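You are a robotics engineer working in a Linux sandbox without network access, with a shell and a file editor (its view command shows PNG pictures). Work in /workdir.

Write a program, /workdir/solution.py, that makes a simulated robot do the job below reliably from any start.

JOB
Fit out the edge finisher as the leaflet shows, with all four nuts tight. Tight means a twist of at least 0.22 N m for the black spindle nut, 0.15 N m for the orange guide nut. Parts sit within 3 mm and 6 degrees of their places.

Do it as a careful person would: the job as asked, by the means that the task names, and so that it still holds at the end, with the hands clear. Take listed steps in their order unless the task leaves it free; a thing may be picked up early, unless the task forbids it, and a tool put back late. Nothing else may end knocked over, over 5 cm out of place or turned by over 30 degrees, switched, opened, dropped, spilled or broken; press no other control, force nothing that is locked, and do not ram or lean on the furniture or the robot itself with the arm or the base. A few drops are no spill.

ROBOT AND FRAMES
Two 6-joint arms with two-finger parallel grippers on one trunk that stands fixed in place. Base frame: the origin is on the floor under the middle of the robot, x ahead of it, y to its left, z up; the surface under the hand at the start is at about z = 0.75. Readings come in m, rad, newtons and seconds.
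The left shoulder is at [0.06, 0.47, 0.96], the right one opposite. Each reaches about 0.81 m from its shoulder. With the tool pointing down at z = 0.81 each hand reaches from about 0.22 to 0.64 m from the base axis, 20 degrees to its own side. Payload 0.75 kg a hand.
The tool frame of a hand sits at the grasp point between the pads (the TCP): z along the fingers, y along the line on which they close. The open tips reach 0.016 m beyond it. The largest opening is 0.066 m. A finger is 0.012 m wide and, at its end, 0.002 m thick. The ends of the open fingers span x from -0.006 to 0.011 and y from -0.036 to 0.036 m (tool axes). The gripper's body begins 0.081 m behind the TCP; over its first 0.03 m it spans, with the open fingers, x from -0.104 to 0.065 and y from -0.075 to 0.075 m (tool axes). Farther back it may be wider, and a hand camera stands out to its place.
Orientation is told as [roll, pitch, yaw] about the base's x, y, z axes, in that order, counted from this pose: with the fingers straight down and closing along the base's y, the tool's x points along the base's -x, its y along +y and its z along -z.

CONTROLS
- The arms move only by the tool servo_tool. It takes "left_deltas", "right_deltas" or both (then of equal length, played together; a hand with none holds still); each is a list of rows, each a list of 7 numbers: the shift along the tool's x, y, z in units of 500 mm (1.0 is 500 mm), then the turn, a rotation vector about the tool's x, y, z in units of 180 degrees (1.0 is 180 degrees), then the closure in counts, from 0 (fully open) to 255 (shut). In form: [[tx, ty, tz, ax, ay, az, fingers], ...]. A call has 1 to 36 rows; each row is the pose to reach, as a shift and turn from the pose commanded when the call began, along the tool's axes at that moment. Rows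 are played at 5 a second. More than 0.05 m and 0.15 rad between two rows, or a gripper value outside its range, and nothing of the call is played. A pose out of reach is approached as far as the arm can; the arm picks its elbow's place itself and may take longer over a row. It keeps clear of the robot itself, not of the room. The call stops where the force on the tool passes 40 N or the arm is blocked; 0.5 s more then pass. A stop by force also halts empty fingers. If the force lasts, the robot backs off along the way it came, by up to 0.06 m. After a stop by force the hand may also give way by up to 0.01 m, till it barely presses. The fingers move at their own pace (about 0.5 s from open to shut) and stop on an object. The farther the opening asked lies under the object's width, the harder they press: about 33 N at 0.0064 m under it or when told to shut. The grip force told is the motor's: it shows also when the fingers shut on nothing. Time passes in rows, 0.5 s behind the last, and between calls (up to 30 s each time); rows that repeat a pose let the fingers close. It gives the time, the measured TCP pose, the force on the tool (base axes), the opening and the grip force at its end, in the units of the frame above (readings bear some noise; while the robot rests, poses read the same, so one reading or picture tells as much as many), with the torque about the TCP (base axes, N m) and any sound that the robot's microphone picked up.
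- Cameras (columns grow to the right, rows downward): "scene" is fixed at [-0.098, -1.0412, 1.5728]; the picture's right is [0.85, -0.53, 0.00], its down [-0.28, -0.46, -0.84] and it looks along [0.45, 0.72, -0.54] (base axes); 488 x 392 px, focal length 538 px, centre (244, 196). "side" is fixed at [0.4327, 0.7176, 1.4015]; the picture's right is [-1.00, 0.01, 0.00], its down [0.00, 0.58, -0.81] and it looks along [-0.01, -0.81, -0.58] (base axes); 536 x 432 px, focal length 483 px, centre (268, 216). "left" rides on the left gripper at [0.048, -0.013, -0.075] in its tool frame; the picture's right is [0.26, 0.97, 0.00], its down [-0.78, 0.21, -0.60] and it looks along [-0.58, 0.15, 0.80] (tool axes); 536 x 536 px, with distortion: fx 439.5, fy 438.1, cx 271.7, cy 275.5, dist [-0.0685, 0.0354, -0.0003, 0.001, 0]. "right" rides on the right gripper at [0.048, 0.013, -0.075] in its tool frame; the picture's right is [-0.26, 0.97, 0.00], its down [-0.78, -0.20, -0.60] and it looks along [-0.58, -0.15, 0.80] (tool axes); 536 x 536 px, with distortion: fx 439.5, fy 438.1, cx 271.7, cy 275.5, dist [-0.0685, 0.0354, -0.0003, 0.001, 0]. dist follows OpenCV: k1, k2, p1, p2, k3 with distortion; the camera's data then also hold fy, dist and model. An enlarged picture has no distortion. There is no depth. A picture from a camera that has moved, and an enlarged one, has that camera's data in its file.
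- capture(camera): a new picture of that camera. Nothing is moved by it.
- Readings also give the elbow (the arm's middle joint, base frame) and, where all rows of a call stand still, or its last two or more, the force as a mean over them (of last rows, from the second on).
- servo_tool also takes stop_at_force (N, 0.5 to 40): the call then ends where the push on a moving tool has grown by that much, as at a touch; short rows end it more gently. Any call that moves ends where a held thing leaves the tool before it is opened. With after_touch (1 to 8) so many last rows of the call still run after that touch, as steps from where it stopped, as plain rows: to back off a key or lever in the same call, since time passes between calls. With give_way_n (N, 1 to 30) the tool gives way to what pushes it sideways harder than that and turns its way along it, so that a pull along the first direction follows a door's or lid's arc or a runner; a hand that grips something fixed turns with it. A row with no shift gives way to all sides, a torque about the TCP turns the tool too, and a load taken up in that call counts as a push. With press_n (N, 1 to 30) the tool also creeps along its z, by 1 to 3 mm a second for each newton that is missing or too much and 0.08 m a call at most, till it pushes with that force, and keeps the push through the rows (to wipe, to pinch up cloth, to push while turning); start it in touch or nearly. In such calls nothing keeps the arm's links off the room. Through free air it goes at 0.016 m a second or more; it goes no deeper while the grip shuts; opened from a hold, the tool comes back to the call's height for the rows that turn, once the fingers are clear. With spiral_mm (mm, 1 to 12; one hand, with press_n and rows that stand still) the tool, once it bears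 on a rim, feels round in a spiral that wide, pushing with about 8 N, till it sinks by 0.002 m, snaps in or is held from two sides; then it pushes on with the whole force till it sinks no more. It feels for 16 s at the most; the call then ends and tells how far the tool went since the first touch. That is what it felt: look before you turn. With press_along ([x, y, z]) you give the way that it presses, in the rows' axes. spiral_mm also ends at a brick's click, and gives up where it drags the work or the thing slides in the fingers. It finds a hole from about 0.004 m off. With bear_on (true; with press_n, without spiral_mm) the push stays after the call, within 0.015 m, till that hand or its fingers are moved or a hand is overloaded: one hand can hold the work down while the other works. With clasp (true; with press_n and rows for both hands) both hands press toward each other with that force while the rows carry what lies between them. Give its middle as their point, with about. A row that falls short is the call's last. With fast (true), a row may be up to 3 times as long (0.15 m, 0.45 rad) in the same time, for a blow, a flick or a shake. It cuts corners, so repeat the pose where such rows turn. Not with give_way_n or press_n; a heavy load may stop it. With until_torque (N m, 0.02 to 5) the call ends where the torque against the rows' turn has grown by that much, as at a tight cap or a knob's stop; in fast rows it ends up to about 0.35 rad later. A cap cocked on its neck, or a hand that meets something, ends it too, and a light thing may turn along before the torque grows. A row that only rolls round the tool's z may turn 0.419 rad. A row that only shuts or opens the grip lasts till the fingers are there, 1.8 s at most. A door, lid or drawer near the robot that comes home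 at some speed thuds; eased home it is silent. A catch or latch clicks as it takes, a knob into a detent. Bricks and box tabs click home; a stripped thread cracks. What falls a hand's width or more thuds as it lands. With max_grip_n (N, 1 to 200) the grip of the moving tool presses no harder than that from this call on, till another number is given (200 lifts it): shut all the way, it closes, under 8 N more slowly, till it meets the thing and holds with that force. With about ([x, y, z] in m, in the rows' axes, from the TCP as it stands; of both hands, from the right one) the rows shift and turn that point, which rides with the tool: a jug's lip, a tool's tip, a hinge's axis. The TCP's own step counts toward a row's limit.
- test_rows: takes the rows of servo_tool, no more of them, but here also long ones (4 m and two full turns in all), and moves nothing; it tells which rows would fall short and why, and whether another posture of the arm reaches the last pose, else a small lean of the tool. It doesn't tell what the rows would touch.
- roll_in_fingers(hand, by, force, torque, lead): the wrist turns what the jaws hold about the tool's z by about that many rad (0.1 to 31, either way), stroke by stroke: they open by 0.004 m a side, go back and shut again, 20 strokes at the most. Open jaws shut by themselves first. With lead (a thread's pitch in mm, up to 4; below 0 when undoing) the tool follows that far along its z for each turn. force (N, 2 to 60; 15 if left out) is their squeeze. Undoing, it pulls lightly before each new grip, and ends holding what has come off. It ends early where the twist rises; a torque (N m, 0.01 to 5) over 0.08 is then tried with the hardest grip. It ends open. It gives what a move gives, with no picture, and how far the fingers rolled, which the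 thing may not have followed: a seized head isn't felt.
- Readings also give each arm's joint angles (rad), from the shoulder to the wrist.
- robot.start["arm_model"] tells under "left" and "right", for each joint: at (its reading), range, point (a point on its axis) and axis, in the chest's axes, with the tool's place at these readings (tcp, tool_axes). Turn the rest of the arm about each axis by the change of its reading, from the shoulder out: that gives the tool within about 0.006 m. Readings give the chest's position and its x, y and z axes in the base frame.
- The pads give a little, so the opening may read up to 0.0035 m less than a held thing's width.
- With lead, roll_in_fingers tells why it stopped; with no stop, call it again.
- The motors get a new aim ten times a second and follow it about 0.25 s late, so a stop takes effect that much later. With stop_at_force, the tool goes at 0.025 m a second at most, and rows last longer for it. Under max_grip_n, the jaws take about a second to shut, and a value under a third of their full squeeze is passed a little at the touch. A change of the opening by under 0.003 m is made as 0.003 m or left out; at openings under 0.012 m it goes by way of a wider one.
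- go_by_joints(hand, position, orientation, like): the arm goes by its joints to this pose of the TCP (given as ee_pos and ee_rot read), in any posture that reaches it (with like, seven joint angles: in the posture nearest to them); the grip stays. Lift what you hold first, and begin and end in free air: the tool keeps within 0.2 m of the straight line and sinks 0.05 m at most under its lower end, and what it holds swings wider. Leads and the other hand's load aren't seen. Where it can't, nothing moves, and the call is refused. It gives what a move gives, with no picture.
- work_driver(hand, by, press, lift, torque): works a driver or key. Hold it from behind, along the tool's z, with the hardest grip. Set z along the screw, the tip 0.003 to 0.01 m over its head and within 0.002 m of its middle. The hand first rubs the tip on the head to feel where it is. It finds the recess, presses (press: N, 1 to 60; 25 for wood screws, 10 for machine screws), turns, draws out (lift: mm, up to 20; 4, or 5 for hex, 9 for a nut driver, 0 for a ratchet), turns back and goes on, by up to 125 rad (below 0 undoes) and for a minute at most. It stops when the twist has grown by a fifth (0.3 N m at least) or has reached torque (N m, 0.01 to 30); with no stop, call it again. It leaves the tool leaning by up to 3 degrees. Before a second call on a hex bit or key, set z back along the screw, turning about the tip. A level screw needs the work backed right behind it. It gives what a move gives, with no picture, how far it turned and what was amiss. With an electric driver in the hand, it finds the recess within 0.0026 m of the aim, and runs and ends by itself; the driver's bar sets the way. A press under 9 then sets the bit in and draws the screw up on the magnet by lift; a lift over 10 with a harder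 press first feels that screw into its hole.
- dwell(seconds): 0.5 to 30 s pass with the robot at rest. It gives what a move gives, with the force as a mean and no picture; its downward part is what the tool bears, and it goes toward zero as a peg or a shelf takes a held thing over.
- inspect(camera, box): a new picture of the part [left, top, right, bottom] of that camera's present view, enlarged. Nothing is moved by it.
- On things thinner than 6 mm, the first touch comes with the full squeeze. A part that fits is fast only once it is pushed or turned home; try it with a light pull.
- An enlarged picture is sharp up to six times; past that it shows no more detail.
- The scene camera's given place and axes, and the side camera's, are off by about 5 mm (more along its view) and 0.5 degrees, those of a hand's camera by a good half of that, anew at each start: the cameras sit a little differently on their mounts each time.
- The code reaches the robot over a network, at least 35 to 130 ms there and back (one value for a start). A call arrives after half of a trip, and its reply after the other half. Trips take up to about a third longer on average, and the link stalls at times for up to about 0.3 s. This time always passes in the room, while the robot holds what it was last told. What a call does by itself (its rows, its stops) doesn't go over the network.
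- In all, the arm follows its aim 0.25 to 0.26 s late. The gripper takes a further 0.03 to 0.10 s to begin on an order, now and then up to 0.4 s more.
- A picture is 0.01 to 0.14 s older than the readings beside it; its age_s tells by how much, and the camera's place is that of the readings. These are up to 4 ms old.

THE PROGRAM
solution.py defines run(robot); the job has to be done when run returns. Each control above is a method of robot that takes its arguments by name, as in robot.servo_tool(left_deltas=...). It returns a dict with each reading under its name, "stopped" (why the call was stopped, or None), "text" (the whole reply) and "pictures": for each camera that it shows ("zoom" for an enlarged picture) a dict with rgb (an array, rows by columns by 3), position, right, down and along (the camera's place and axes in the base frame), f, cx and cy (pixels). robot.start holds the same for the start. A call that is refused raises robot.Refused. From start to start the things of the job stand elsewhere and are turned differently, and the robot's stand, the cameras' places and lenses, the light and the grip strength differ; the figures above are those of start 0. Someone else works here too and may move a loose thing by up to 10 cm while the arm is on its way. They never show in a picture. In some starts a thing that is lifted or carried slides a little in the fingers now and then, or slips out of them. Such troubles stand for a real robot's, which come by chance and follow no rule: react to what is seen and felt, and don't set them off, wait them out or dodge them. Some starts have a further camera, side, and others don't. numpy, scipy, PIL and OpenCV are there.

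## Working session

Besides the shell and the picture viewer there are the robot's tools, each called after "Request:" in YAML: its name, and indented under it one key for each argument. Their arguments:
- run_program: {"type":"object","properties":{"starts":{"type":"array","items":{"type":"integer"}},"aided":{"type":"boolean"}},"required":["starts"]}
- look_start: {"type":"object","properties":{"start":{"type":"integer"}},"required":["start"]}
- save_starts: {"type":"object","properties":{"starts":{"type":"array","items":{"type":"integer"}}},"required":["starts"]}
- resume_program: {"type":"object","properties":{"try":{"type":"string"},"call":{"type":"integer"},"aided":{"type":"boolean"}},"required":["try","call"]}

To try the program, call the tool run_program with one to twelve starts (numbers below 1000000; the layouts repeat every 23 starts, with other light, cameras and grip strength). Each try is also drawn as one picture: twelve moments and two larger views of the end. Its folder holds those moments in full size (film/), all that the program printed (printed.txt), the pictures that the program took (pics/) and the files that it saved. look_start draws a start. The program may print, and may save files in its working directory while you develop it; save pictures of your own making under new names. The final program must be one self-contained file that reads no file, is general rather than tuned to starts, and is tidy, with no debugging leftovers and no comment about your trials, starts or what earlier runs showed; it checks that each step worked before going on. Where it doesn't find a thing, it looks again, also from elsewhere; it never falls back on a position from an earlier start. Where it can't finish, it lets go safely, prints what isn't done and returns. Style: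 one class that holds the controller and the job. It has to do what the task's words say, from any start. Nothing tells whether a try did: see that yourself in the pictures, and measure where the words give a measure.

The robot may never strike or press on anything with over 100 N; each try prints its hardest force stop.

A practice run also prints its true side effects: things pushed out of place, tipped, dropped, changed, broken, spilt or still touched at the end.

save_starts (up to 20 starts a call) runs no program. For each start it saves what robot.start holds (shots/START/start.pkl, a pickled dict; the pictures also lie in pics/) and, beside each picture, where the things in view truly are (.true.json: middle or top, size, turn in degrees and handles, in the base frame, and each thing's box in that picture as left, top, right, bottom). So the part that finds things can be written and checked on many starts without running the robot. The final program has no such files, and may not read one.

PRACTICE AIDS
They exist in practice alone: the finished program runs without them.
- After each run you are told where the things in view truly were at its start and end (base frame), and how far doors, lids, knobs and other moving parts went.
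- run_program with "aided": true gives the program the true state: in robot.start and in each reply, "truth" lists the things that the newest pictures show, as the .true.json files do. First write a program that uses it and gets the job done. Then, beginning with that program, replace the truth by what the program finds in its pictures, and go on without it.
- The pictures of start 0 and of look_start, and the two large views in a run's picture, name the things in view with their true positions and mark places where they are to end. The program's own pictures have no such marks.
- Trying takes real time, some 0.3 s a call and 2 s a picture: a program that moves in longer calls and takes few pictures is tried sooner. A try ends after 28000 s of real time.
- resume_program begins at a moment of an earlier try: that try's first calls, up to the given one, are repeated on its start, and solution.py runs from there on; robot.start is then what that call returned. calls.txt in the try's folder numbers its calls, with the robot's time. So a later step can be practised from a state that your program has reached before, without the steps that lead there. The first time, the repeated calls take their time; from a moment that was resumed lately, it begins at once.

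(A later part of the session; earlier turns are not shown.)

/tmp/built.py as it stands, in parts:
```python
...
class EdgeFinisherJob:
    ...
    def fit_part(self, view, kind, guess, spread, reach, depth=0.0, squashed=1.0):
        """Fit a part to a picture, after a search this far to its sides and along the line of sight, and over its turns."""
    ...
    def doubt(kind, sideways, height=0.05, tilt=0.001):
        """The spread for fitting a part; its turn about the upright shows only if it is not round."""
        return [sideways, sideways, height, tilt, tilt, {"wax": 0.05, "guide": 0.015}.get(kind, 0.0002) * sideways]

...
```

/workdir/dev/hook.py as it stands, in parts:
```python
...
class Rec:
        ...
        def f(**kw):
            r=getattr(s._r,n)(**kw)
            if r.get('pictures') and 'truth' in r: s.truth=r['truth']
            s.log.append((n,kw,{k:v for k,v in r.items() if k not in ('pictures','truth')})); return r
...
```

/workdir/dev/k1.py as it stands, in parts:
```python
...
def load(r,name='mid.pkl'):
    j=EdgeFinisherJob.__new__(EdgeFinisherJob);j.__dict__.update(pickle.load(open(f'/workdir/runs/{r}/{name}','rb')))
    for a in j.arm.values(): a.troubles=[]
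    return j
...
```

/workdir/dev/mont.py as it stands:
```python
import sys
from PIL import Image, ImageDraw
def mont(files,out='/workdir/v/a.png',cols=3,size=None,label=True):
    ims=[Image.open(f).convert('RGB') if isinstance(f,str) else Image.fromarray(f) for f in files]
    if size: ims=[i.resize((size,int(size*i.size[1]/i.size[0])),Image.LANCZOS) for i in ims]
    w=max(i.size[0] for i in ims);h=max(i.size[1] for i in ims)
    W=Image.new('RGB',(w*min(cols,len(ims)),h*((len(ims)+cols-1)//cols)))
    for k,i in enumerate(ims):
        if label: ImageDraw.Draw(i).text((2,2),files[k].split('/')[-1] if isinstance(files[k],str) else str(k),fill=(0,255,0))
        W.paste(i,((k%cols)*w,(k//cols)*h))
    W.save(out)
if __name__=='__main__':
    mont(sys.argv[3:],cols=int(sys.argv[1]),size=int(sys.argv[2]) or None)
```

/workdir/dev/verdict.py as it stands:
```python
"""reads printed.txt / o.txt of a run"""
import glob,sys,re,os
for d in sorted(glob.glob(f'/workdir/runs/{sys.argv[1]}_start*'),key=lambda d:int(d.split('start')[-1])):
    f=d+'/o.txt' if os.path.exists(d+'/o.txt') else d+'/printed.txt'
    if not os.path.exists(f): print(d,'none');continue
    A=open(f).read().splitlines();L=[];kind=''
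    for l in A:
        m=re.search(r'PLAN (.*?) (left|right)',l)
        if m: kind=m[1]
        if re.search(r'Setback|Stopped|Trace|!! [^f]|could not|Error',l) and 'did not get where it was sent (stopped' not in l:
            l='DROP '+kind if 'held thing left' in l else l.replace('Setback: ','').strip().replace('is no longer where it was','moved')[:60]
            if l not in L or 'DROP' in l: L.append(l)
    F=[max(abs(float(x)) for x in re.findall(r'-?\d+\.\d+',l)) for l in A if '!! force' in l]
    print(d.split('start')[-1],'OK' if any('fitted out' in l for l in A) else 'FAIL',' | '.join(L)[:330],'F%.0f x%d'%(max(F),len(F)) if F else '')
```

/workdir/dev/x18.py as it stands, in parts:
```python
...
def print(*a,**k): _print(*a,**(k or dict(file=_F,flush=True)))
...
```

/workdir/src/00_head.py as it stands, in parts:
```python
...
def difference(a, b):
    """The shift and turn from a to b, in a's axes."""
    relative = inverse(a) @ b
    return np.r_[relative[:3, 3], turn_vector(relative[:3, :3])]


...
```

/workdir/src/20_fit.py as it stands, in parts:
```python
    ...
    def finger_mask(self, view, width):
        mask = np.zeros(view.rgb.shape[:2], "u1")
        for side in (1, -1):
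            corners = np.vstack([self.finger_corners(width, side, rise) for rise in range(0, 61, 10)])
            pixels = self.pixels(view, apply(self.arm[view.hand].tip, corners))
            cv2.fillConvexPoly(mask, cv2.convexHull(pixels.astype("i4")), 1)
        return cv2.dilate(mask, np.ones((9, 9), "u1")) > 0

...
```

View /workdir/v/a.png

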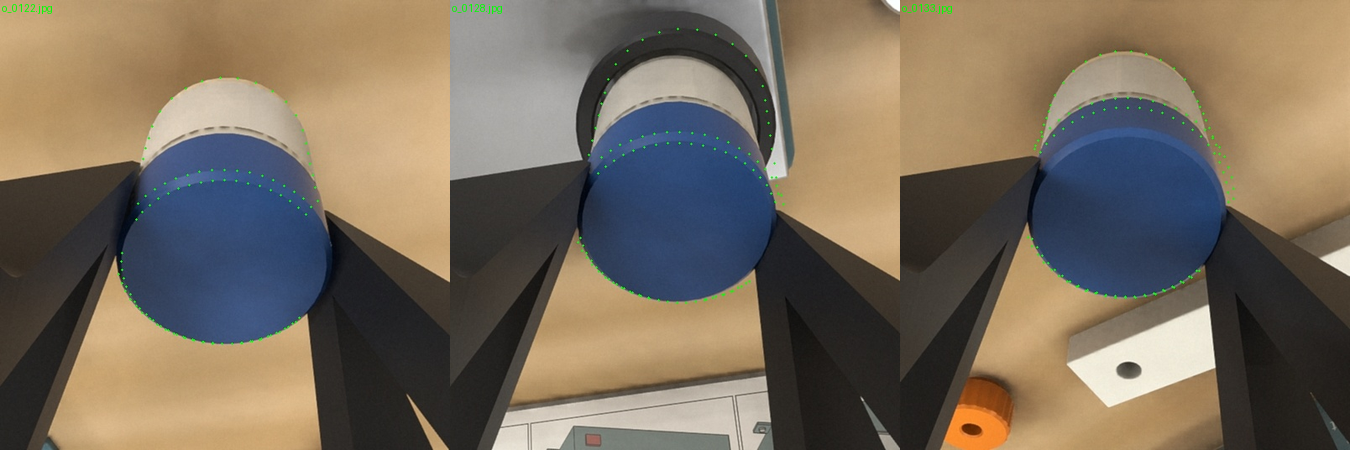

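```bash
cd /workdir/dev; cat > sh1.py <<'EOF'
from k1 import *
for run,n in (('061_start74',128),('061_start74',133),('061_start79',686),('051_start42',1438),('051_start27',475),('061_start73',305),('055_start67',444)):
    j=load(run);pic,hand,cam,w,mach,kind,guess,a,fp=pickle.load(open(f'/workdir/runs/{run}/m_{n:04d}.pkl','rb'))
    v=SimpleNamespace(picture=pic,rgb=pic['rgb'],hand=hand,camera=cam);v.blocked=j.finger_mask(v,w);j.machine=mach
    print(run,n,kind)
    for reach,tilt,depth in ((3,.02,2),(8,.03,7),(5,.1,4),(14,.03,14),(8,.1,10),(8,.15,6)):
        t=time.time();f=j.fit_part(v,kind,guess,[reach]*3+[tilt,tilt,j.doubt(kind,1)[5]],reach,depth,squashed=(w+.7)/54 if kind=='felt' else 1);d=difference(guess,f.pose)
        print('   ',reach,tilt,depth,'share %.2f'%f.share,d[:3].round(1),np.degrees(d[3:5]).round(1),'%.1fs'%(time.time()-t))
EOF
python3 sh1.py
```

```text
061_start74 128 jar
    3 0.02 2 share 0.21 [-1.5 -1.  -3.1] [-0.4 -0.8] 0.2s
    8 0.03 7 share 0.42 [-6.8 -0.8 -6. ] [-0.6  5.4] 3.3s
    5 0.1 4 share 0.34 [-11.7  -1.4  -1.7] [-3.1  9.8] 4.5s
    14 0.03 14 share 0.71 [  0.8  -1.2 -11.8] [-1.9 -1. ] 5.3s
    8 0.1 10 share 0.72 [ -1.2  -1.4 -10.6] [-1.9  0.9] 10.1s
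    8 0.15 6 share 0.43 [-4.4 -5.5 -5.7] [-8.7 -0.5] 11.3s
061_start74 133 jar
    3 0.02 2 share 0.21 [-4.3 -0.9  0.8] [ 0.2 -0.6] 0.1s
    8 0.03 7 share 0.43 [-1.  -1.1 -6.9] [ 0.7 -7.5] 2.9s
    5 0.1 4 share 0.31 [ 3.2  6.3 -3.4] [ 9.4 -8.9] 4.8s
    14 0.03 14 share 0.74 [  0.1  -1.  -12.2] [-1.5 -0.7] 4.7s
    8 0.1 10 share 0.60 [ -0.2  -1.1 -10.5] [-1.1 -3.2] 8.8s
    8 0.15 6 share 0.44 [-1.1 -1.2 -5.7] [ 1.1 -8.8] 11.5s
061_start79 686 collar
    3 0.02 2 share 0.18 [-3.6  0.1  0.1] [-0.1 -1.8] 0.3s
    8 0.03 7 share 0.25 [-4.   0.5 -5.4] [2.5 5.9] 3.4s
    5 0.1 4 share 0.29 [-6.7 -0.9 -1.6] [-5.5 10.9] 5.7s
    14 0.03 14 share 0.27 [-3.4  0.2 -7.6] [3.  7.9] 5.9s
    8 0.1 10 share 0.41 [-6.  -0.9 -4.7] [-3.9 14.5] 11.1s
    8 0.15 6 share 0.40 [-6.5 -1.  -4.2] [-4.1 15. ] 14.5s
051_start42 1438 orange nut
    3 0.02 2 share 0.23 [ 5.3  0.5 -1.3] [ 1.2 -0.2] 0.2s
    8 0.03 7 share 0.28 [ 1.1 -1.1 -0.3] [-2.1  5.7] 2.4s
    5 0.1 4 share 0.38 [-1.8  0.   0. ] [0.6 9.7] 3.4s
    14 0.03 14 share 0.32 [ 1.9 -0.6 -2.2] [1.  8.6] 3.8s
    8 0.1 10 share 0.83 [-3.7  0.1  0.9] [ 0.9 15.2] 7.4s
    8 0.15 6 share 0.84 [-3.7  0.1  1. ] [ 0.9 15.2] 9.2s
051_start27 475 felt
    3 0.02 2 share 0.36 [-4.7  2.   0.3] [0.5 0.5] 0.2s
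    8 0.03 7 share 0.34 [-0.6  0.1 -1. ] [-1.   0.5] 2.2s
    5 0.1 4 share 0.35 [-1.3  0.  -0.2] [-4.3  9. ] 3.2s
    14 0.03 14 share 0.37 [19.   0.7 -2.6] [3.1 6.1] 3.5s
    8 0.1 10 share 0.48 [13.9  0.2 -1.9] [3.3 9. ] 7.0s
    8 0.15 6 share 0.36 [12.1  1.5 -3.4] [-9.  10.5] 6.9s
061_start73 305 drum
    3 0.02 2 share 0.51 [ 0.4  0.5 -1. ] [0.8 0.1] 0.1s
    8 0.03 7 share 0.50 [ 2.2  0.4 -1.8] [ 0.4 -1.6] 3.4s
    5 0.1 4 share 0.50 [ 2.2  0.4 -1.9] [ 0.4 -1.6] 4.5s
    14 0.03 14 share 0.51 [ 0.6  0.6 -1.1] [ 0.8 -0.1] 5.7s
    8 0.1 10 share 0.50 [ 2.2  0.4 -1.8] [ 0.3 -1.7] 13.1s
    8 0.15 6 share 0.50 [ 2.2  0.4 -1.8] [ 0.4 -1.7] 16.2s
055_start67 444 drum
    3 0.02 2 share 0.52 [ 0.1 -0.1  0.2] [0.  0.1] 0.2s
    8 0.03 7 share 0.50 [ 0.2 -0.1  0.2] [0.1 0.1] 4.2s
    5 0.1 4 share 0.51 [ 0.2 -0.1  0.2] [0.  0.1] 4.6s
    14 0.03 14 share 0.51 [ 0.1 -0.1  0.2] [0.  0.1] 6.5s
    8 0.1 10 share 0.50 [ 0.2 -0.1  0.2] [0.1 0.1] 13.0s
    8 0.15 6 share 0.51 [ 0.  -0.2  0.3] [-0.   0.2] 12.7s
```

```bash
cd /workdir; grep -B6 -A8 "^#475 " runs/051_start27/o.txt | cut -c1-200; python3 dev/mont.py 3 450 runs/051_start27/o_0475.jpg runs/061_start79/o_0686.jpg runs/061_start73/o_0305.jpg
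```

```text
#453    see_hold d [-0.9 -0.  -1.4] [-0.   0.1 -0. ] share 0.68 at [ 11.5 -50.2 101.5] tilt [0.3 0.1] w 49.5 ([0.456, -0.04, 0.912], -73.0, 0)
#455    sight [0.29 0.19 0.07] [-0.03  0.01 -0.03]
#464    sink left 0.6 in 8 F [-9.0, -9.0, 1.0] [ 13.9 -48.4  87.6]
#466    see_hold d [-2.4 -0.1  0.1] [-1.1 11.2  0. ] share 0.70 at [ 11.9 -49.7  87.7] tilt [9.4 6.5] w 49.5 ([0.458, -0.039, 0.898], -71.0, 11)
#470    see_hold d [-1.4  0.8  0.4] [ 0.6  4.6 -0. ] share 0.80 at [ 10.  -50.3 100.9] tilt [4.6 1.9] w 49.1 ([0.456, -0.04, 0.911], -71.0, 5)
Setback: the felt does not sit well in the fingers.
#475    see_hold d [ 2.6  0.8 -0.2] [ 1.1  8.7 -0. ] share 0.45 at [-180.8  201.5  -29.6] tilt [0.6 8.4] w 49.1 ([0.265, 0.209, 0.772], -11.0, 0)
#481    sink left 10.8 in 5 F [-4.0, -11.0, 9.0] [-179.8  205.3  -42.3]
#481    let go at [-179.8  205.3  -42.3] tilt [-0.4 -1. ] F [-4.0, -11.0, 9.0]
#490    gauge d [-0.7 -0.   0.2] [0.2 0.1 0. ] share 0.16 at [ 11.8 -50.7  53.2] tilt [ 0.3 -0. ] w 66.0 ([0.266, 0.215, 0.759], -11.0, 0)
#492    gauge d [-3.7  2.6  0.8] [-0.  -0.1 -0. ] share 0.18 at [  8.1 -51.9  68.8] tilt [-0.1 -0.1] w 66.0 ([0.266, 0.215, 0.759], -11.0, 0)
#494    gauge d [ 3.6 -2.6 -1.6] [ 0.4  0.2 -0. ] share 0.18 at [ 16.2 -48.2  81.4] tilt [ 0.5 -0. ] w 66.0 ([0.266, 0.215, 0.759], -11.0, 0)
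#496    gauge d [-3.7  2.1  2.2] [ 0.5 -0.3  0. ] share 0.18 at [  8.5 -52.1 100.2] tilt [ 0.2 -0.5] w 66.0 ([0.266, 0.215, 0.759], -11.0, 0)
#541 STOCK missing [] weakest [('felt', 2.3), ('orange nut', 2.49), ('black nut', 2.63)]
#541 PLAN felt left lean 0.00 z 6.0 from [-178.  206.] yaw -0.35 w 72 c 0.1 to [-153.   29.  -52.] yaw -1.05 c 0.0 RELAY
```

View /workdir/v/a.png

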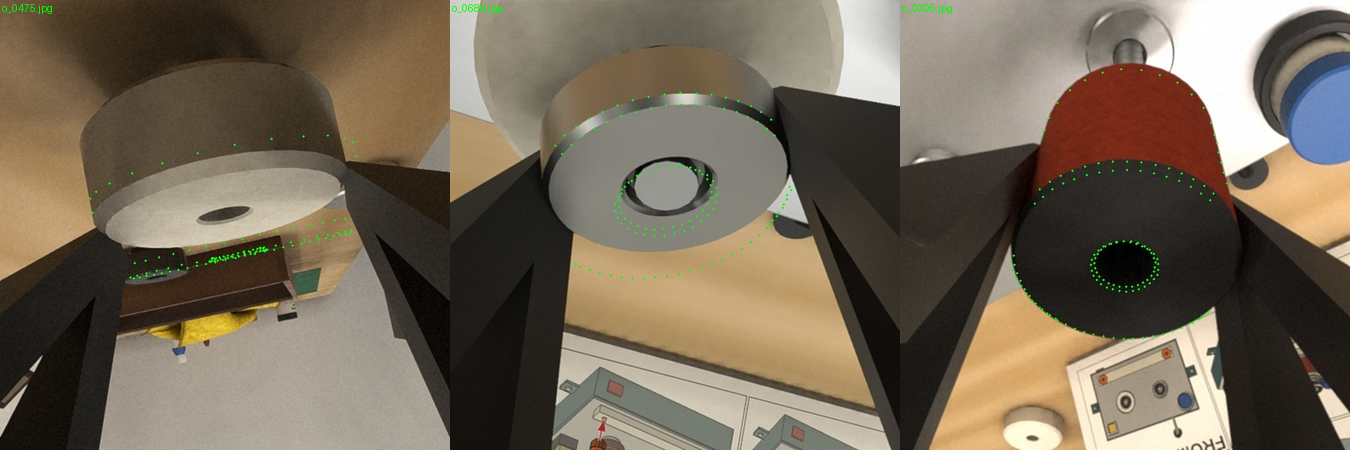

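Request:
run_program:
  starts: [74,76,78,81,82,83,84,85,86,87,88,89]
  aided: true

```text
start 74: the program ran to its end; ended at 2357 s after 1410 calls; force stops 0; side effects: none; picture: runs/062_start74/film.png
truly, at the start (base frame, m): steel collar middle [0.545, 0.235, 0.754], turned 54.0 degrees; sanding drum middle [0.658, 0.333, 0.771], turned 125.0 degrees; steel collar middle [0.335, 0.401, 0.754], turned -41.0 degrees; steel collar middle [0.391, -0.242, 0.754], turned -94.0 degrees; grooved burnisher middle [0.372, -0.15, 0.766], turned -63.0 degrees; brass spacer middle [0.292, -0.221, 0.756], turned -33.0 degrees; felt buff middle [0.58, -0.224, 0.759], turned 133.0 degrees; steel collar middle [0.453, -0.09, 0.754], turned -160.0 degrees; strap guide middle [0.372, 0.069, 0.756], turned 77.0 degrees; beeswax stick middle [0.478, -0.168, 0.777], turned 23.0 degrees; little gum jar middle [0.375, 0.312, 0.77], turned 62.0 degrees; black spindle nut middle [0.412, 0.223, 0.758], turned -6.0 degrees; orange guide nut middle [0.52, 0.327, 0.758], turned -122.0 degrees; black spindle nut middle [0.579, -0.093, 0.758], turned -110.0 degrees; orange guide nut middle [0.333, -0.079, 0.758], turned 24.0 degrees; scrap tray middle [0.445, -0.383, 0.763], turned -90.0 degrees
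truly, at the end (base frame, m): steel collar middle [0.507, 0.111, 0.806], turned 102.0 degrees; sanding drum middle [0.507, 0.11, 0.832], turned 95.0 degrees; steel collar middle [0.507, 0.11, 0.857], turned -24.0 degrees; steel collar middle [0.506, 0.01, 0.877], turned -136.0 degrees; grooved burnisher middle [0.507, 0.009, 0.827], turned -12.0 degrees; brass spacer middle [0.507, 0.009, 0.849], turned -104.0 degrees; felt buff middle [0.507, 0.01, 0.864], turned 174.0 degrees; strap guide middle [0.435, 0.06, 0.808], turned -90.0 degrees; beeswax stick middle [0.554, -0.046, 0.829], turned -90.0 degrees; little gum jar middle [0.553, 0.164, 0.822], turned 62.0 degrees; black spindle nut middle [0.507, 0.11, 0.87], turned -81.0 degrees; orange guide nut middle [0.435, 0.155, 0.822], turned 158.0 degrees; black spindle nut middle [0.507, 0.01, 0.89], turned 142.0 degrees; orange guide nut middle [0.435, -0.035, 0.822], turned -5.0 degrees; scrap tray middle [0.445, -0.383, 0.763], turned -90.0 degrees; green casket middle [0.478, -0.57, 0.792], turned -90.0 degrees

start 76: the program ran to its end; ended at 2666 s after 1585 calls; force stops 0; side effects: none; picture: runs/062_start76/film.png
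truly, at the start (base frame, m): steel collar middle [0.279, 0.129, 0.754], turned -57.0 degrees; sanding drum middle [0.433, 0.325, 0.771], turned 91.0 degrees; steel collar middle [0.251, 0.297, 0.754], turned -71.0 degrees; steel collar middle [0.245, -0.04, 0.754], turned 104.0 degrees; grooved burnisher middle [0.581, -0.095, 0.766], turned -16.0 degrees; brass spacer middle [0.248, -0.133, 0.756], turned -9.0 degrees; felt buff middle [0.441, -0.155, 0.759], turned -147.0 degrees; steel collar middle [0.363, -0.231, 0.754], turned -84.0 degrees; strap guide middle [0.329, -0.044, 0.756], turned -93.0 degrees; beeswax stick middle [0.53, -0.167, 0.777], turned 6.0 degrees; little gum jar middle [0.548, 0.057, 0.77], turned 164.0 degrees; black spindle nut middle [0.307, 0.401, 0.758], turned -28.0 degrees; orange guide nut middle [0.324, 0.342, 0.758], turned -139.0 degrees; black spindle nut middle [0.575, -0.027, 0.758], turned -86.0 degrees; orange guide nut middle [0.507, -0.233, 0.758], turned -148.0 degrees; scrap tray middle [0.395, -0.383, 0.763], turned -90.0 degrees
truly, at the end (base frame, m): steel collar middle [0.456, 0.11, 0.806], turned -38.0 degrees; sanding drum middle [0.456, 0.11, 0.832], turned 71.0 degrees; steel collar middle [0.456, 0.11, 0.857], turned -111.0 degrees; steel collar middle [0.457, 0.01, 0.806], turned 144.0 degrees; grooved burnisher middle [0.457, 0.01, 0.827], turned -36.0 degrees; brass spacer middle [0.457, 0.01, 0.849], turned 30.0 degrees; felt buff middle [0.457, 0.01, 0.864], turned -118.0 degrees; strap guide middle [0.386, 0.061, 0.808], turned -90.0 degrees; beeswax stick middle [0.504, -0.047, 0.829], turned 90.0 degrees; little gum jar middle [0.503, 0.164, 0.822], turned 124.0 degrees; black spindle nut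 middle [0.457, 0.11, 0.87], turned -129.0 degrees; orange guide nut middle [0.385, 0.155, 0.822], turned -179.0 degrees; black spindle nut middle [0.457, 0.01, 0.89], turned 167.0 degrees; orange guide nut middle [0.385, -0.035, 0.822], turned -162.0 degrees; green casket middle [0.428, -0.57, 0.792], turned -90.0 degrees; scrap tray middle [0.395, -0.383, 0.763], turned -90.0 degrees

start 78: the program ran to its end; ended at 2505 s after 1491 calls; force stops 0; side effects: none; picture: runs/062_start78/film.png
truly, at the start (base frame, m): steel collar middle [0.293, 0.194, 0.754], turned -12.0 degrees; sanding drum middle [0.497, 0.191, 0.771], turned -60.0 degrees; steel collar middle [0.444, 0.109, 0.754], turned -104.0 degrees; steel collar middle [0.59, -0.252, 0.754], turned -128.0 degrees; grooved burnisher middle [0.504, -0.343, 0.766], turned 162.0 degrees; brass spacer middle [0.653, -0.09, 0.756], turned 160.0 degrees; felt buff middle [0.35, -0.298, 0.759], turned 159.0 degrees; steel collar middle [0.302, -0.055, 0.754], turned -139.0 degrees; strap guide middle [0.38, 0.015, 0.756], turned 90.0 degrees; beeswax stick middle [0.277, -0.22, 0.777], turned 13.0 degrees; little gum jar middle [0.611, 0.194, 0.77], turned -133.0 degrees; black spindle nut middle [0.478, 0.283, 0.758], turned 22.0 degrees; orange guide nut middle [0.38, 0.165, 0.758], turned -47.0 degrees; black spindle nut middle [0.388, -0.185, 0.758], turned 17.0 degrees; orange guide nut middle [0.711, -0.295, 0.758], turned 25.0 degrees; scrap tray middle [0.445, -0.483, 0.763], turned -90.0 degrees
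truly, at the end (base frame, m): steel collar middle [0.507, -0.091, 0.877], turned -49.0 degrees; sanding drum middle [0.507, 0.01, 0.832], turned -50.0 degrees; steel collar middle [0.506, 0.01, 0.857], turned -73.0 degrees; steel collar middle [0.507, -0.09, 0.806], turned -98.0 degrees; grooved burnisher middle [0.507, -0.09, 0.827], turned -178.0 degrees; brass spacer middle [0.507, -0.091, 0.849], turned 168.0 degrees; felt buff middle [0.507, -0.09, 0.864], turned 169.0 degrees; steel collar middle [0.507, 0.009, 0.806], turned -119.0 degrees; strap guide middle [0.435, -0.04, 0.808], turned 90.0 degrees; beeswax stick middle [0.554, -0.147, 0.829], turned 0.0 degrees; little gum jar middle [0.553, 0.064, 0.822], turned -143.0 degrees; black spindle nut middle [0.507, 0.01, 0.87], turned -109.0 degrees; orange guide nut middle [0.435, 0.055, 0.822], turned -156.0 degrees; black spindle nut middle [0.507, -0.09, 0.89], turned -26.0 degrees; orange guide nut middle [0.435, -0.135, 0.822], turned 53.0 degrees; scrap tray middle [0.445, -0.483, 0.763], turned -90.0 degrees

start 81: the program ran to its end; ended at 2452 s after 1449 calls; force stops 0; side effects: none; picture: runs/062_start81/film.png
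truly, at the start (base frame, m): steel collar middle [0.625, 0.288, 0.754], turned -70.0 degrees; sanding drum middle [0.45, 0.253, 0.771], turned 144.0 degrees; steel collar middle [0.306, 0.115, 0.754], turned 100.0 degrees; steel collar middle [0.61, -0.319, 0.754], turned -178.0 degrees; grooved burnisher middle [0.401, -0.337, 0.766], turned -66.0 degrees; brass spacer middle [0.264, -0.335, 0.756], turned -134.0 degrees; felt buff middle [0.548, -0.217, 0.759], turned -4.0 degrees; steel collar middle [0.364, -0.254, 0.754], turned 6.0 degrees; strap guide middle [0.367, -0.084, 0.756], turned 103.0 degrees; beeswax stick middle [0.616, -0.266, 0.777], turned -165.0 degrees; little gum jar middle [0.655, 0.192, 0.77], turned 18.0 degrees; black spindle nut middle [0.63, 0.089, 0.758], turned 69.0 degrees; orange guide nut middle [0.293, 0.296, 0.758], turned -22.0 degrees; black spindle nut middle [0.276, -0.137, 0.758], turned 74.0 degrees; orange guide nut middle [0.523, -0.332, 0.758], turned 10.0 degrees
truly, at the end (base frame, m): steel collar middle [0.506, 0.01, 0.806], turned -100.0 degrees; sanding drum middle [0.507, 0.01, 0.832], turned 164.0 degrees; steel collar middle [0.507, 0.01, 0.857], turned 150.0 degrees; steel collar middle [0.507, -0.09, 0.806], turned -139.0 degrees; grooved burnisher middle [0.507, -0.091, 0.827], turned -86.0 degrees; brass spacer middle [0.507, -0.091, 0.849], turned 167.0 degrees; felt buff middle [0.507, -0.09, 0.864], turned -23.0 degrees; steel collar middle [0.506, -0.09, 0.877], turned 55.0 degrees; strap guide middle [0.436, -0.039, 0.808], turned 90.0 degrees; beeswax stick middle [0.554, -0.146, 0.829], turned 180.0 degrees; little gum jar middle [0.554, 0.063, 0.822], turned 3.0 degrees; black spindle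 nut middle [0.507, 0.01, 0.87], turned -6.0 degrees; orange guide nut middle [0.435, 0.055, 0.822], turned -64.0 degrees; black spindle nut middle [0.507, -0.09, 0.89], turned -116.0 degrees; orange guide nut middle [0.435, -0.135, 0.822], turned -12.0 degrees; scrap tray middle [0.445, -0.483, 0.763], turned -90.0 degrees

start 82: the program ran to its end; ended at 2566 s after 1466 calls; force stops 0; side effects: none; picture: runs/062_start82/film.png
truly, at the start (base frame, m): steel collar middle [0.36, 0.166, 0.754], turned 65.0 degrees; sanding drum middle [0.332, 0.344, 0.771], turned 140.0 degrees; steel collar middle [0.611, 0.213, 0.754], turned 146.0 degrees; steel collar middle [0.548, -0.151, 0.754], turned -8.0 degrees; grooved burnisher middle [0.349, -0.035, 0.766], turned -89.0 degrees; brass spacer middle [0.306, -0.139, 0.756], turned 4.0 degrees; felt buff middle [0.365, 0.045, 0.759], turned -120.0 degrees; steel collar middle [0.6, 0.015, 0.754], turned 132.0 degrees; strap guide middle [0.293, 0.112, 0.756], turned 90.0 degrees; beeswax stick middle [0.636, -0.168, 0.777], turned -115.0 degrees; little gum jar middle [0.45, 0.299, 0.77], turned 60.0 degrees; black spindle nut middle [0.433, 0.381, 0.758], turned -116.0 degrees; orange guide nut middle [0.631, 0.337, 0.758], turned 73.0 degrees; black spindle nut middle [0.394, -0.216, 0.758], turned 72.0 degrees; orange guide nut middle [0.392, -0.091, 0.758], turned -8.0 degrees; scrap tray middle [0.445, -0.383, 0.763], turned -90.0 degrees
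truly, at the end (base frame, m): steel collar middle [0.506, 0.11, 0.806], turned 74.0 degrees; sanding drum middle [0.507, 0.11, 0.832], turned 129.0 degrees; steel collar middle [0.507, 0.11, 0.857], turned -175.0 degrees; steel collar middle [0.507, 0.01, 0.877], turned 2.0 degrees; grooved burnisher middle [0.507, 0.01, 0.827], turned -82.0 degrees; brass spacer middle [0.508, 0.01, 0.849], turned 25.0 degrees; felt buff middle [0.506, 0.01, 0.864], turned -152.0 degrees; steel collar middle [0.507, 0.009, 0.806], turned 145.0 degrees; strap guide middle [0.436, 0.06, 0.808], turned 90.0 degrees; beeswax stick middle [0.554, -0.046, 0.829], turned -90.0 degrees; little gum jar middle [0.552, 0.163, 0.822], turned 50.0 degrees; black spindle nut middle [0.507, 0.11, 0.87], turned 68.0 degrees; orange guide nut middle [0.435, 0.155, 0.822], turned -1.0 degrees; black spindle nut middle [0.507, 0.01, 0.89], turned -31.0 degrees; orange guide nut middle [0.435, -0.035, 0.822], turned -43.0 degrees; scrap tray middle [0.445, -0.383, 0.763], turned -90.0 degrees

start 83: the program ran to its end; ended at 2153 s after 1229 calls; force stops 0; side effects: none; picture: runs/062_start83/film.png
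truly, at the start (base frame, m): steel collar middle [0.526, 0.136, 0.756], turned 128.0 degrees; sanding drum middle [0.335, 0.224, 0.771], turned 144.0 degrees; steel collar middle [0.23, 0.348, 0.754], turned 46.0 degrees; steel collar middle [0.237, -0.08, 0.754], turned -105.0 degrees; grooved burnisher middle [0.237, -0.261, 0.766], turned 124.0 degrees; brass spacer middle [0.334, -0.216, 0.756], turned 9.0 degrees; felt buff middle [0.495, -0.102, 0.759], turned -22.0 degrees; steel collar middle [0.296, -0.147, 0.754], turned -167.0 degrees; strap guide middle [0.231, 0.095, 0.756], turned 102.0 degrees; beeswax stick middle [0.444, -0.234, 0.777], turned 158.0 degrees; little gum jar middle [0.461, 0.228, 0.77], turned -26.0 degrees; black spindle nut middle [0.23, 0.249, 0.758], turned 93.0 degrees; orange guide nut middle [0.376, 0.364, 0.758], turned 92.0 degrees; black spindle nut middle [0.3, -0.09, 0.758], turned 97.0 degrees; orange guide nut middle [0.24, -0.13, 0.758], turned -101.0 degrees; scrap tray middle [0.345, -0.383, 0.763], turned -90.0 degrees
truly, at the end (base frame, m): steel collar middle [0.406, 0.01, 0.877], turned -131.0 degrees; sanding drum middle [0.407, 0.11, 0.832], turned 173.0 degrees; steel collar middle [0.407, 0.11, 0.806], turned -5.0 degrees; steel collar middle [0.407, 0.111, 0.857], turned -155.0 degrees; grooved burnisher middle [0.407, 0.01, 0.827], turned 34.0 degrees; brass spacer middle [0.406, 0.01, 0.849], turned 59.0 degrees; felt buff middle [0.407, 0.01, 0.864], turned -53.0 degrees; steel collar middle [0.407, 0.01, 0.806], turned 154.0 degrees; strap guide middle [0.335, 0.06, 0.808], turned 90.0 degrees; beeswax stick middle [0.454, -0.047, 0.829], turned -180.0 degrees; little gum jar middle [0.452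, 0.163, 0.822], turned -6.0 degrees; black spindle nut middle [0.407, 0.11, 0.87], turned -42.0 degrees; orange guide nut middle [0.335, 0.155, 0.822], turned 29.0 degrees; black spindle nut middle [0.407, 0.01, 0.89], turned -47.0 degrees; orange guide nut middle [0.335, -0.035, 0.822], turned -72.0 degrees; green casket middle [0.378, -0.57, 0.792], turned -90.0 degrees

start 84: the program ran to its end; ended at 2535 s after 1405 calls; force stops 0; side effects: none; picture: runs/062_start84/film.png
truly, at the start (base frame, m): steel collar middle [0.334, 0.342, 0.754], turned 160.0 degrees; sanding drum middle [0.529, 0.352, 0.771], turned -156.0 degrees; steel collar middle [0.427, 0.216, 0.754], turned 16.0 degrees; steel collar middle [0.671, -0.155, 0.754], turned -44.0 degrees; grooved burnisher middle [0.243, -0.216, 0.766], turned 17.0 degrees; brass spacer middle [0.547, -0.03, 0.756], turned 121.0 degrees; felt buff middle [0.261, -0.055, 0.759], turned -92.0 degrees; steel collar middle [0.274, -0.122, 0.754], turned -89.0 degrees; strap guide middle [0.297, 0.106, 0.756], turned -85.0 degrees; beeswax stick middle [0.419, -0.295, 0.777], turned -107.0 degrees; little gum jar middle [0.55, 0.282, 0.77], turned 26.0 degrees; black spindle nut middle [0.232, 0.155, 0.758], turned 144.0 degrees; orange guide nut middle [0.258, 0.253, 0.758], turned -143.0 degrees; black spindle nut middle [0.486, -0.259, 0.758], turned -13.0 degrees; orange guide nut middle [0.41, -0.184, 0.758], turned 157.0 degrees; scrap tray middle [0.395, -0.433, 0.763], turned -90.0 degrees
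truly, at the end (base frame, m): steel collar middle [0.457, 0.061, 0.857], turned 99.0 degrees; sanding drum middle [0.457, 0.06, 0.832], turned 164.0 degrees; steel collar middle [0.457, 0.061, 0.806], turned -5.0 degrees; steel collar middle [0.457, -0.04, 0.877], turned -26.0 degrees; grooved burnisher middle [0.457, -0.04, 0.827], turned -24.0 degrees; felt buff middle [0.457, -0.04, 0.864], turned -132.0 degrees; steel collar middle [0.457, -0.039, 0.806], turned -129.0 degrees; strap guide middle [0.386, 0.009, 0.808], turned -90.0 degrees; beeswax stick middle [0.504, -0.096, 0.829], turned -89.0 degrees; little gum jar middle [0.503, 0.113, 0.822], turned 6.0 degrees; black spindle nut middle [0.457, 0.06, 0.87], turned -104.0 degrees; orange guide nut middle [0.385, 0.105, 0.822], turned 148.0 degrees; black spindle nut middle [0.457, -0.04, 0.89], turned -96.0 degrees; orange guide nut middle [0.385, -0.085, 0.822], turned 139.0 degrees; scrap tray middle [0.395, -0.433, 0.763], turned -90.0 degrees; care tray middle [0.396, 0.5, 0.764], turned -90.0 degrees

start 85: the program ran to its end; ended at 2573 s after 1524 calls; force stops 0; side effects: none; picture: runs/062_start85/film.png
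truly, at the start (base frame, m): steel collar middle [0.617, 0.325, 0.754], turned 86.0 degrees; sanding drum middle [0.523, 0.337, 0.771], turned 114.0 degrees; steel collar middle [0.596, 0.044, 0.754], turned 81.0 degrees; steel collar middle [0.568, -0.095, 0.754], turned -38.0 degrees; grooved burnisher middle [0.433, -0.169, 0.766], turned 82.0 degrees; brass spacer middle [0.39, -0.231, 0.756], turned 83.0 degrees; felt buff middle [0.525, -0.181, 0.759], turned -167.0 degrees; steel collar middle [0.616, -0.205, 0.754], turned -136.0 degrees; strap guide middle [0.358, -0.041, 0.756], turned -90.0 degrees; beeswax stick middle [0.413, -0.102, 0.777], turned 104.0 degrees; little gum jar middle [0.337, 0.375, 0.77], turned 123.0 degrees; black spindle nut middle [0.381, 0.158, 0.758], turned -132.0 degrees; orange guide nut middle [0.293, 0.265, 0.758], turned -111.0 degrees; black spindle nut middle [0.291, -0.149, 0.758], turned -83.0 degrees; orange guide nut middle [0.457, -0.09, 0.758], turned 83.0 degrees
truly, at the end (base frame, m): steel collar middle [0.507, 0.11, 0.806], turned 56.0 degrees; sanding drum middle [0.507, 0.11, 0.832], turned 94.0 degrees; steel collar middle [0.507, 0.009, 0.806], turned 94.0 degrees; steel collar middle [0.507, 0.11, 0.857], turned -18.0 degrees; grooved burnisher middle [0.508, 0.01, 0.827], turned 51.0 degrees; brass spacer middle [0.507, 0.01, 0.849], turned 153.0 degrees; felt buff middle [0.507, 0.01, 0.864], turned -119.0 degrees; steel collar middle [0.507, 0.01, 0.877], turned -97.0 degrees; strap guide middle [0.435, 0.06, 0.808], turned -90.0 degrees; beeswax stick middle [0.555, -0.047, 0.829], turned 89.0 degrees; little gum jar middle [0.553, 0.163, 0.822], turned 112.0 degrees; black spindle nut middle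 [0.507, 0.11, 0.87], turned 92.0 degrees; orange guide nut middle [0.435, 0.155, 0.822], turned -151.0 degrees; black spindle nut middle [0.507, 0.01, 0.89], turned -121.0 degrees; orange guide nut middle [0.435, -0.035, 0.822], turned 8.0 degrees; scrap tray middle [0.445, -0.383, 0.763], turned -90.0 degrees

start 86: the program ran to its end; ended at 2472 s after 1452 calls; force stops 0; side effects: none; picture: runs/062_start86/film.png
truly, at the start (base frame, m): steel collar middle [0.252, 0.323, 0.754], turned 145.0 degrees; sanding drum middle [0.368, 0.381, 0.771], turned 118.0 degrees; steel collar middle [0.34, 0.008, 0.754], turned 93.0 degrees; steel collar middle [0.329, -0.083, 0.754], turned 44.0 degrees; grooved burnisher middle [0.561, 0.061, 0.766], turned -154.0 degrees; brass spacer middle [0.572, -0.138, 0.756], turned 69.0 degrees; felt buff middle [0.445, -0.14, 0.759], turned -24.0 degrees; steel collar middle [0.217, 0.057, 0.754], turned -179.0 degrees; strap guide middle [0.277, 0.067, 0.756], turned -95.0 degrees; beeswax stick middle [0.358, -0.202, 0.777], turned -145.0 degrees; little gum jar middle [0.449, 0.35, 0.77], turned 54.0 degrees; black spindle nut middle [0.55, 0.227, 0.758], turned 91.0 degrees; orange guide nut middle [0.499, 0.442, 0.758], turned -178.0 degrees; black spindle nut middle [0.557, -0.079, 0.758], turned 146.0 degrees; orange guide nut middle [0.334, -0.144, 0.758], turned 125.0 degrees; scrap tray middle [0.395, -0.333, 0.763], turned -90.0 degrees
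truly, at the end (base frame, m): steel collar middle [0.456, 0.16, 0.806], turned 125.0 degrees; sanding drum middle [0.457, 0.16, 0.832], turned 98.0 degrees; steel collar middle [0.457, 0.06, 0.877], turned 29.0 degrees; steel collar middle [0.457, 0.06, 0.806], turned 94.0 degrees; grooved burnisher middle [0.457, 0.06, 0.827], turned -175.0 degrees; brass spacer middle [0.458, 0.06, 0.849], turned 110.0 degrees; felt buff middle [0.457, 0.06, 0.864], turned 36.0 degrees; steel collar middle [0.457, 0.161, 0.857], turned 140.0 degrees; strap guide middle [0.386, 0.109, 0.808], turned -90.0 degrees; beeswax stick middle [0.505, 0.004, 0.829], turned 179.0 degrees; little gum jar middle [0.502, 0.214, 0.822], turned 44.0 degrees; black spindle nut middle [0.457, 0.16, 0.87], turned -70.0 degrees; orange guide nut middle [0.385, 0.205, 0.822], turned 111.0 degrees; black spindle nut middle [0.457, 0.06, 0.89], turned 32.0 degrees; orange guide nut middle [0.385, 0.015, 0.822], turned 100.0 degrees; green casket middle [0.428, -0.52, 0.792], turned -90.0 degrees

start 87: the program ran to its end; ended at 2709 s after 1598 calls; force stops 0; side effects: none; picture: runs/062_start87/film.png
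truly, at the start (base frame, m): steel collar middle [0.446, 0.186, 0.754], turned 166.0 degrees; sanding drum middle [0.297, 0.198, 0.771], turned -11.0 degrees; steel collar middle [0.333, 0.017, 0.754], turned -9.0 degrees; steel collar middle [0.599, -0.197, 0.754], turned -99.0 degrees; grooved burnisher middle [0.606, -0.279, 0.766], turned -47.0 degrees; brass spacer middle [0.659, -0.345, 0.756], turned -60.0 degrees; felt buff middle [0.491, -0.34, 0.759], turned 163.0 degrees; steel collar middle [0.306, -0.429, 0.754], turned 89.0 degrees; strap guide middle [0.294, -0.158, 0.756], turned -88.0 degrees; beeswax stick middle [0.422, -0.331, 0.777], turned -30.0 degrees; little gum jar middle [0.388, 0.03, 0.77], turned 16.0 degrees; black spindle nut middle [0.526, 0.074, 0.758], turned 168.0 degrees; orange guide nut middle [0.288, 0.102, 0.758], turned 44.0 degrees; black spindle nut middle [0.296, -0.364, 0.758], turned 75.0 degrees; orange guide nut middle [0.352, -0.301, 0.758], turned -148.0 degrees; scrap tray middle [0.445, -0.583, 0.763], turned -90.0 degrees
truly, at the end (base frame, m): steel collar middle [0.507, -0.09, 0.857], turned 125.0 degrees; sanding drum middle [0.507, -0.09, 0.832], turned -41.0 degrees; steel collar middle [0.507, -0.09, 0.806], turned -31.0 degrees; steel collar middle [0.507, -0.19, 0.877], turned -75.0 degrees; grooved burnisher middle [0.507, -0.19, 0.827], turned 42.0 degrees; brass spacer middle [0.507, -0.19, 0.849], turned -40.0 degrees; felt buff middle [0.507, -0.19, 0.864], turned 174.0 degrees; steel collar middle [0.507, -0.189, 0.806], turned 179.0 degrees; strap guide middle [0.435, -0.141, 0.808], turned 90.0 degrees; beeswax stick middle [0.555, -0.245, 0.829], turned -90.0 degrees; little gum jar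 middle [0.553, -0.037, 0.822], turned 26.0 degrees; black spindle nut middle [0.507, -0.19, 0.89], turned -40.0 degrees; orange guide nut middle [0.435, -0.235, 0.822], turned -27.0 degrees; black spindle nut middle [0.507, -0.09, 0.87], turned -22.0 degrees; orange guide nut middle [0.435, -0.045, 0.822], turned -154.0 degrees; scrap tray middle [0.445, -0.583, 0.763], turned -90.0 degrees

start 88: the program ran to its end; ended at 949 s after 621 calls; force stops 0; side effects: none; picture: runs/062_start88/film.png
truly, at the start (base frame, m): steel collar middle [0.349, 0.214, 0.754], turned 179.0 degrees; sanding drum middle [0.654, 0.105, 0.771], turned -15.0 degrees; steel collar middle [0.637, 0.329, 0.754], turned -173.0 degrees; steel collar middle [0.421, -0.06, 0.754], turned 90.0 degrees; grooved burnisher middle [0.352, -0.154, 0.766], turned 133.0 degrees; brass spacer middle [0.35, 0.049, 0.756], turned 111.0 degrees; felt buff middle [0.561, -0.201, 0.759], turned 85.0 degrees; steel collar middle [0.444, -0.158, 0.754], turned -144.0 degrees; strap guide middle [0.429, 0.163, 0.756], turned -91.0 degrees; beeswax stick middle [0.654, -0.279, 0.777], turned -5.0 degrees; little gum jar middle [0.553, 0.248, 0.77], turned -150.0 degrees; black spindle nut middle [0.481, 0.325, 0.758], turned -175.0 degrees; orange guide nut middle [0.485, 0.162, 0.758], turned 110.0 degrees; black spindle nut middle [0.373, -0.264, 0.758], turned -175.0 degrees; orange guide nut middle [0.66, -0.163, 0.758], turned -162.0 degrees; scrap tray middle [0.495, -0.433, 0.763], turned -90.0 degrees
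truly, at the end (base frame, m): steel collar middle [0.349, 0.214, 0.754], turned 179.0 degrees; sanding drum middle [0.684, 0.107, 0.771], turned -16.0 degrees; steel collar middle [0.557, 0.06, 0.806], turned 155.0 degrees; steel collar middle [0.557, -0.04, 0.806], turned 116.0 degrees; grooved burnisher middle [0.352, -0.154, 0.766], turned 133.0 degrees; brass spacer middle [0.35, 0.049, 0.756], turned 111.0 degrees; felt buff middle [0.561, -0.201, 0.759], turned 85.0 degrees; steel collar middle [0.444, -0.158, 0.754], turned -144.0 degrees; strap guide middle [0.429, 0.163, 0.756], turned -91.0 degrees; beeswax stick middle [0.605, -0.097, 0.829], turned 1.0 degrees; little gum jar middle [0.603, 0.113, 0.822], turned -150.0 degrees; black spindle nut middle [0.481, 0.325, 0.758], turned -175.0 degrees; orange guide nut middle [0.485, 0.162, 0.758], turned 110.0 degrees; black spindle nut middle [0.373, -0.264, 0.758], turned -175.0 degrees; orange guide nut middle [0.66, -0.163, 0.758], turned -162.0 degrees; care tray middle [0.496, 0.5, 0.764], turned -90.0 degrees

start 89: the program ran to its end; ended at 2203 s after 1317 calls; force stops 0; side effects: none; picture: runs/062_start89/film.png
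truly, at the start (base frame, m): steel collar middle [0.532, 0.242, 0.754], turned 26.0 degrees; sanding drum middle [0.467, 0.392, 0.771], turned -152.0 degrees; steel collar middle [0.448, 0.306, 0.754], turned -72.0 degrees; steel collar middle [0.514, -0.248, 0.754], turned -74.0 degrees; grooved burnisher middle [0.3, -0.232, 0.766], turned 162.0 degrees; brass spacer middle [0.298, -0.084, 0.756], turned 26.0 degrees; felt buff middle [0.366, -0.115, 0.759], turned 154.0 degrees; steel collar middle [0.579, -0.171, 0.754], turned -43.0 degrees; strap guide middle [0.284, 0.108, 0.756], turned -116.0 degrees; beeswax stick middle [0.245, -0.038, 0.777], turned -90.0 degrees; little gum jar middle [0.3, 0.399, 0.77], turned 180.0 degrees; black spindle nut middle [0.551, 0.338, 0.758], turned 29.0 degrees; orange guide nut middle [0.287, 0.299, 0.758], turned -94.0 degrees; black spindle nut middle [0.217, -0.266, 0.758], turned -172.0 degrees; orange guide nut middle [0.504, -0.11, 0.758], turned -153.0 degrees; scrap tray middle [0.395, -0.383, 0.763], turned -90.0 degrees
truly, at the end (base frame, m): steel collar middle [0.457, 0.011, 0.806], turned 16.0 degrees; sanding drum middle [0.457, 0.11, 0.832], turned 177.0 degrees; steel collar middle [0.456, 0.11, 0.806], turned -91.0 degrees; steel collar middle [0.457, 0.11, 0.857], turned -25.0 degrees; grooved burnisher middle [0.457, 0.01, 0.827], turned 101.0 degrees; brass spacer middle [0.457, 0.01, 0.849], turned 46.0 degrees; felt buff middle [0.457, 0.01, 0.864], turned 123.0 degrees; steel collar middle [0.457, 0.009, 0.877], turned -24.0 degrees; strap guide middle [0.384, 0.061, 0.808], turned -90.0 degrees; beeswax stick middle [0.504, -0.046, 0.829], turned -91.0 degrees; little gum jar middle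 [0.504, 0.163, 0.822], turned 170.0 degrees; black spindle nut middle [0.457, 0.11, 0.87], turned -104.0 degrees; orange guide nut middle [0.385, 0.155, 0.822], turned -123.0 degrees; black spindle nut middle [0.457, 0.01, 0.89], turned 48.0 degrees; orange guide nut middle [0.385, -0.035, 0.822], turned 156.0 degrees; green casket middle [0.428, -0.57, 0.792], turned -90.0 degrees
```

```bash
cd /workdir; python3 dev/verdict.py 062; ls runs/062_start88 | head -30; wc -l runs/062_start88/o.txt
```

```text
74 OK DROP collar 
76 OK the guide moved. 
78 OK  
81 OK the black nut moved. 
82 OK  
83 OK  F25 x1
84 OK  
85 OK the guide moved. 
86 OK the collar moved. | DROP collar 
87 OK there is no room to take the collar to where it is needed. | DROP guide 
88 FAIL the drum moved. | there is no room to take the drum to where it is needed. | Stopped: the drum could not be fitted to the short spindle. 
89 OK  
calls.txt
film
film.png
log.pkl
m_0116.pkl
m_0340.pkl
m_0342.pkl
m_0344.pkl
m_0346.pkl
m_0348.pkl
m_0397.pkl
m_0399.pkl
m_0401.pkl
m_0403.pkl
m_0405.pkl
m_0454.pkl
m_0456.pkl
m_0458.pkl
m_0460.pkl
m_0462.pkl
m_0511.pkl
m_0513.pkl
m_0515.pkl
m_0517.pkl
m_0519.pkl
m_0568.pkl
m_0570.pkl
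m_0572.pkl
m_0574.pkl
m_0576.pkl
126 runs/062_start88/o.txt
```

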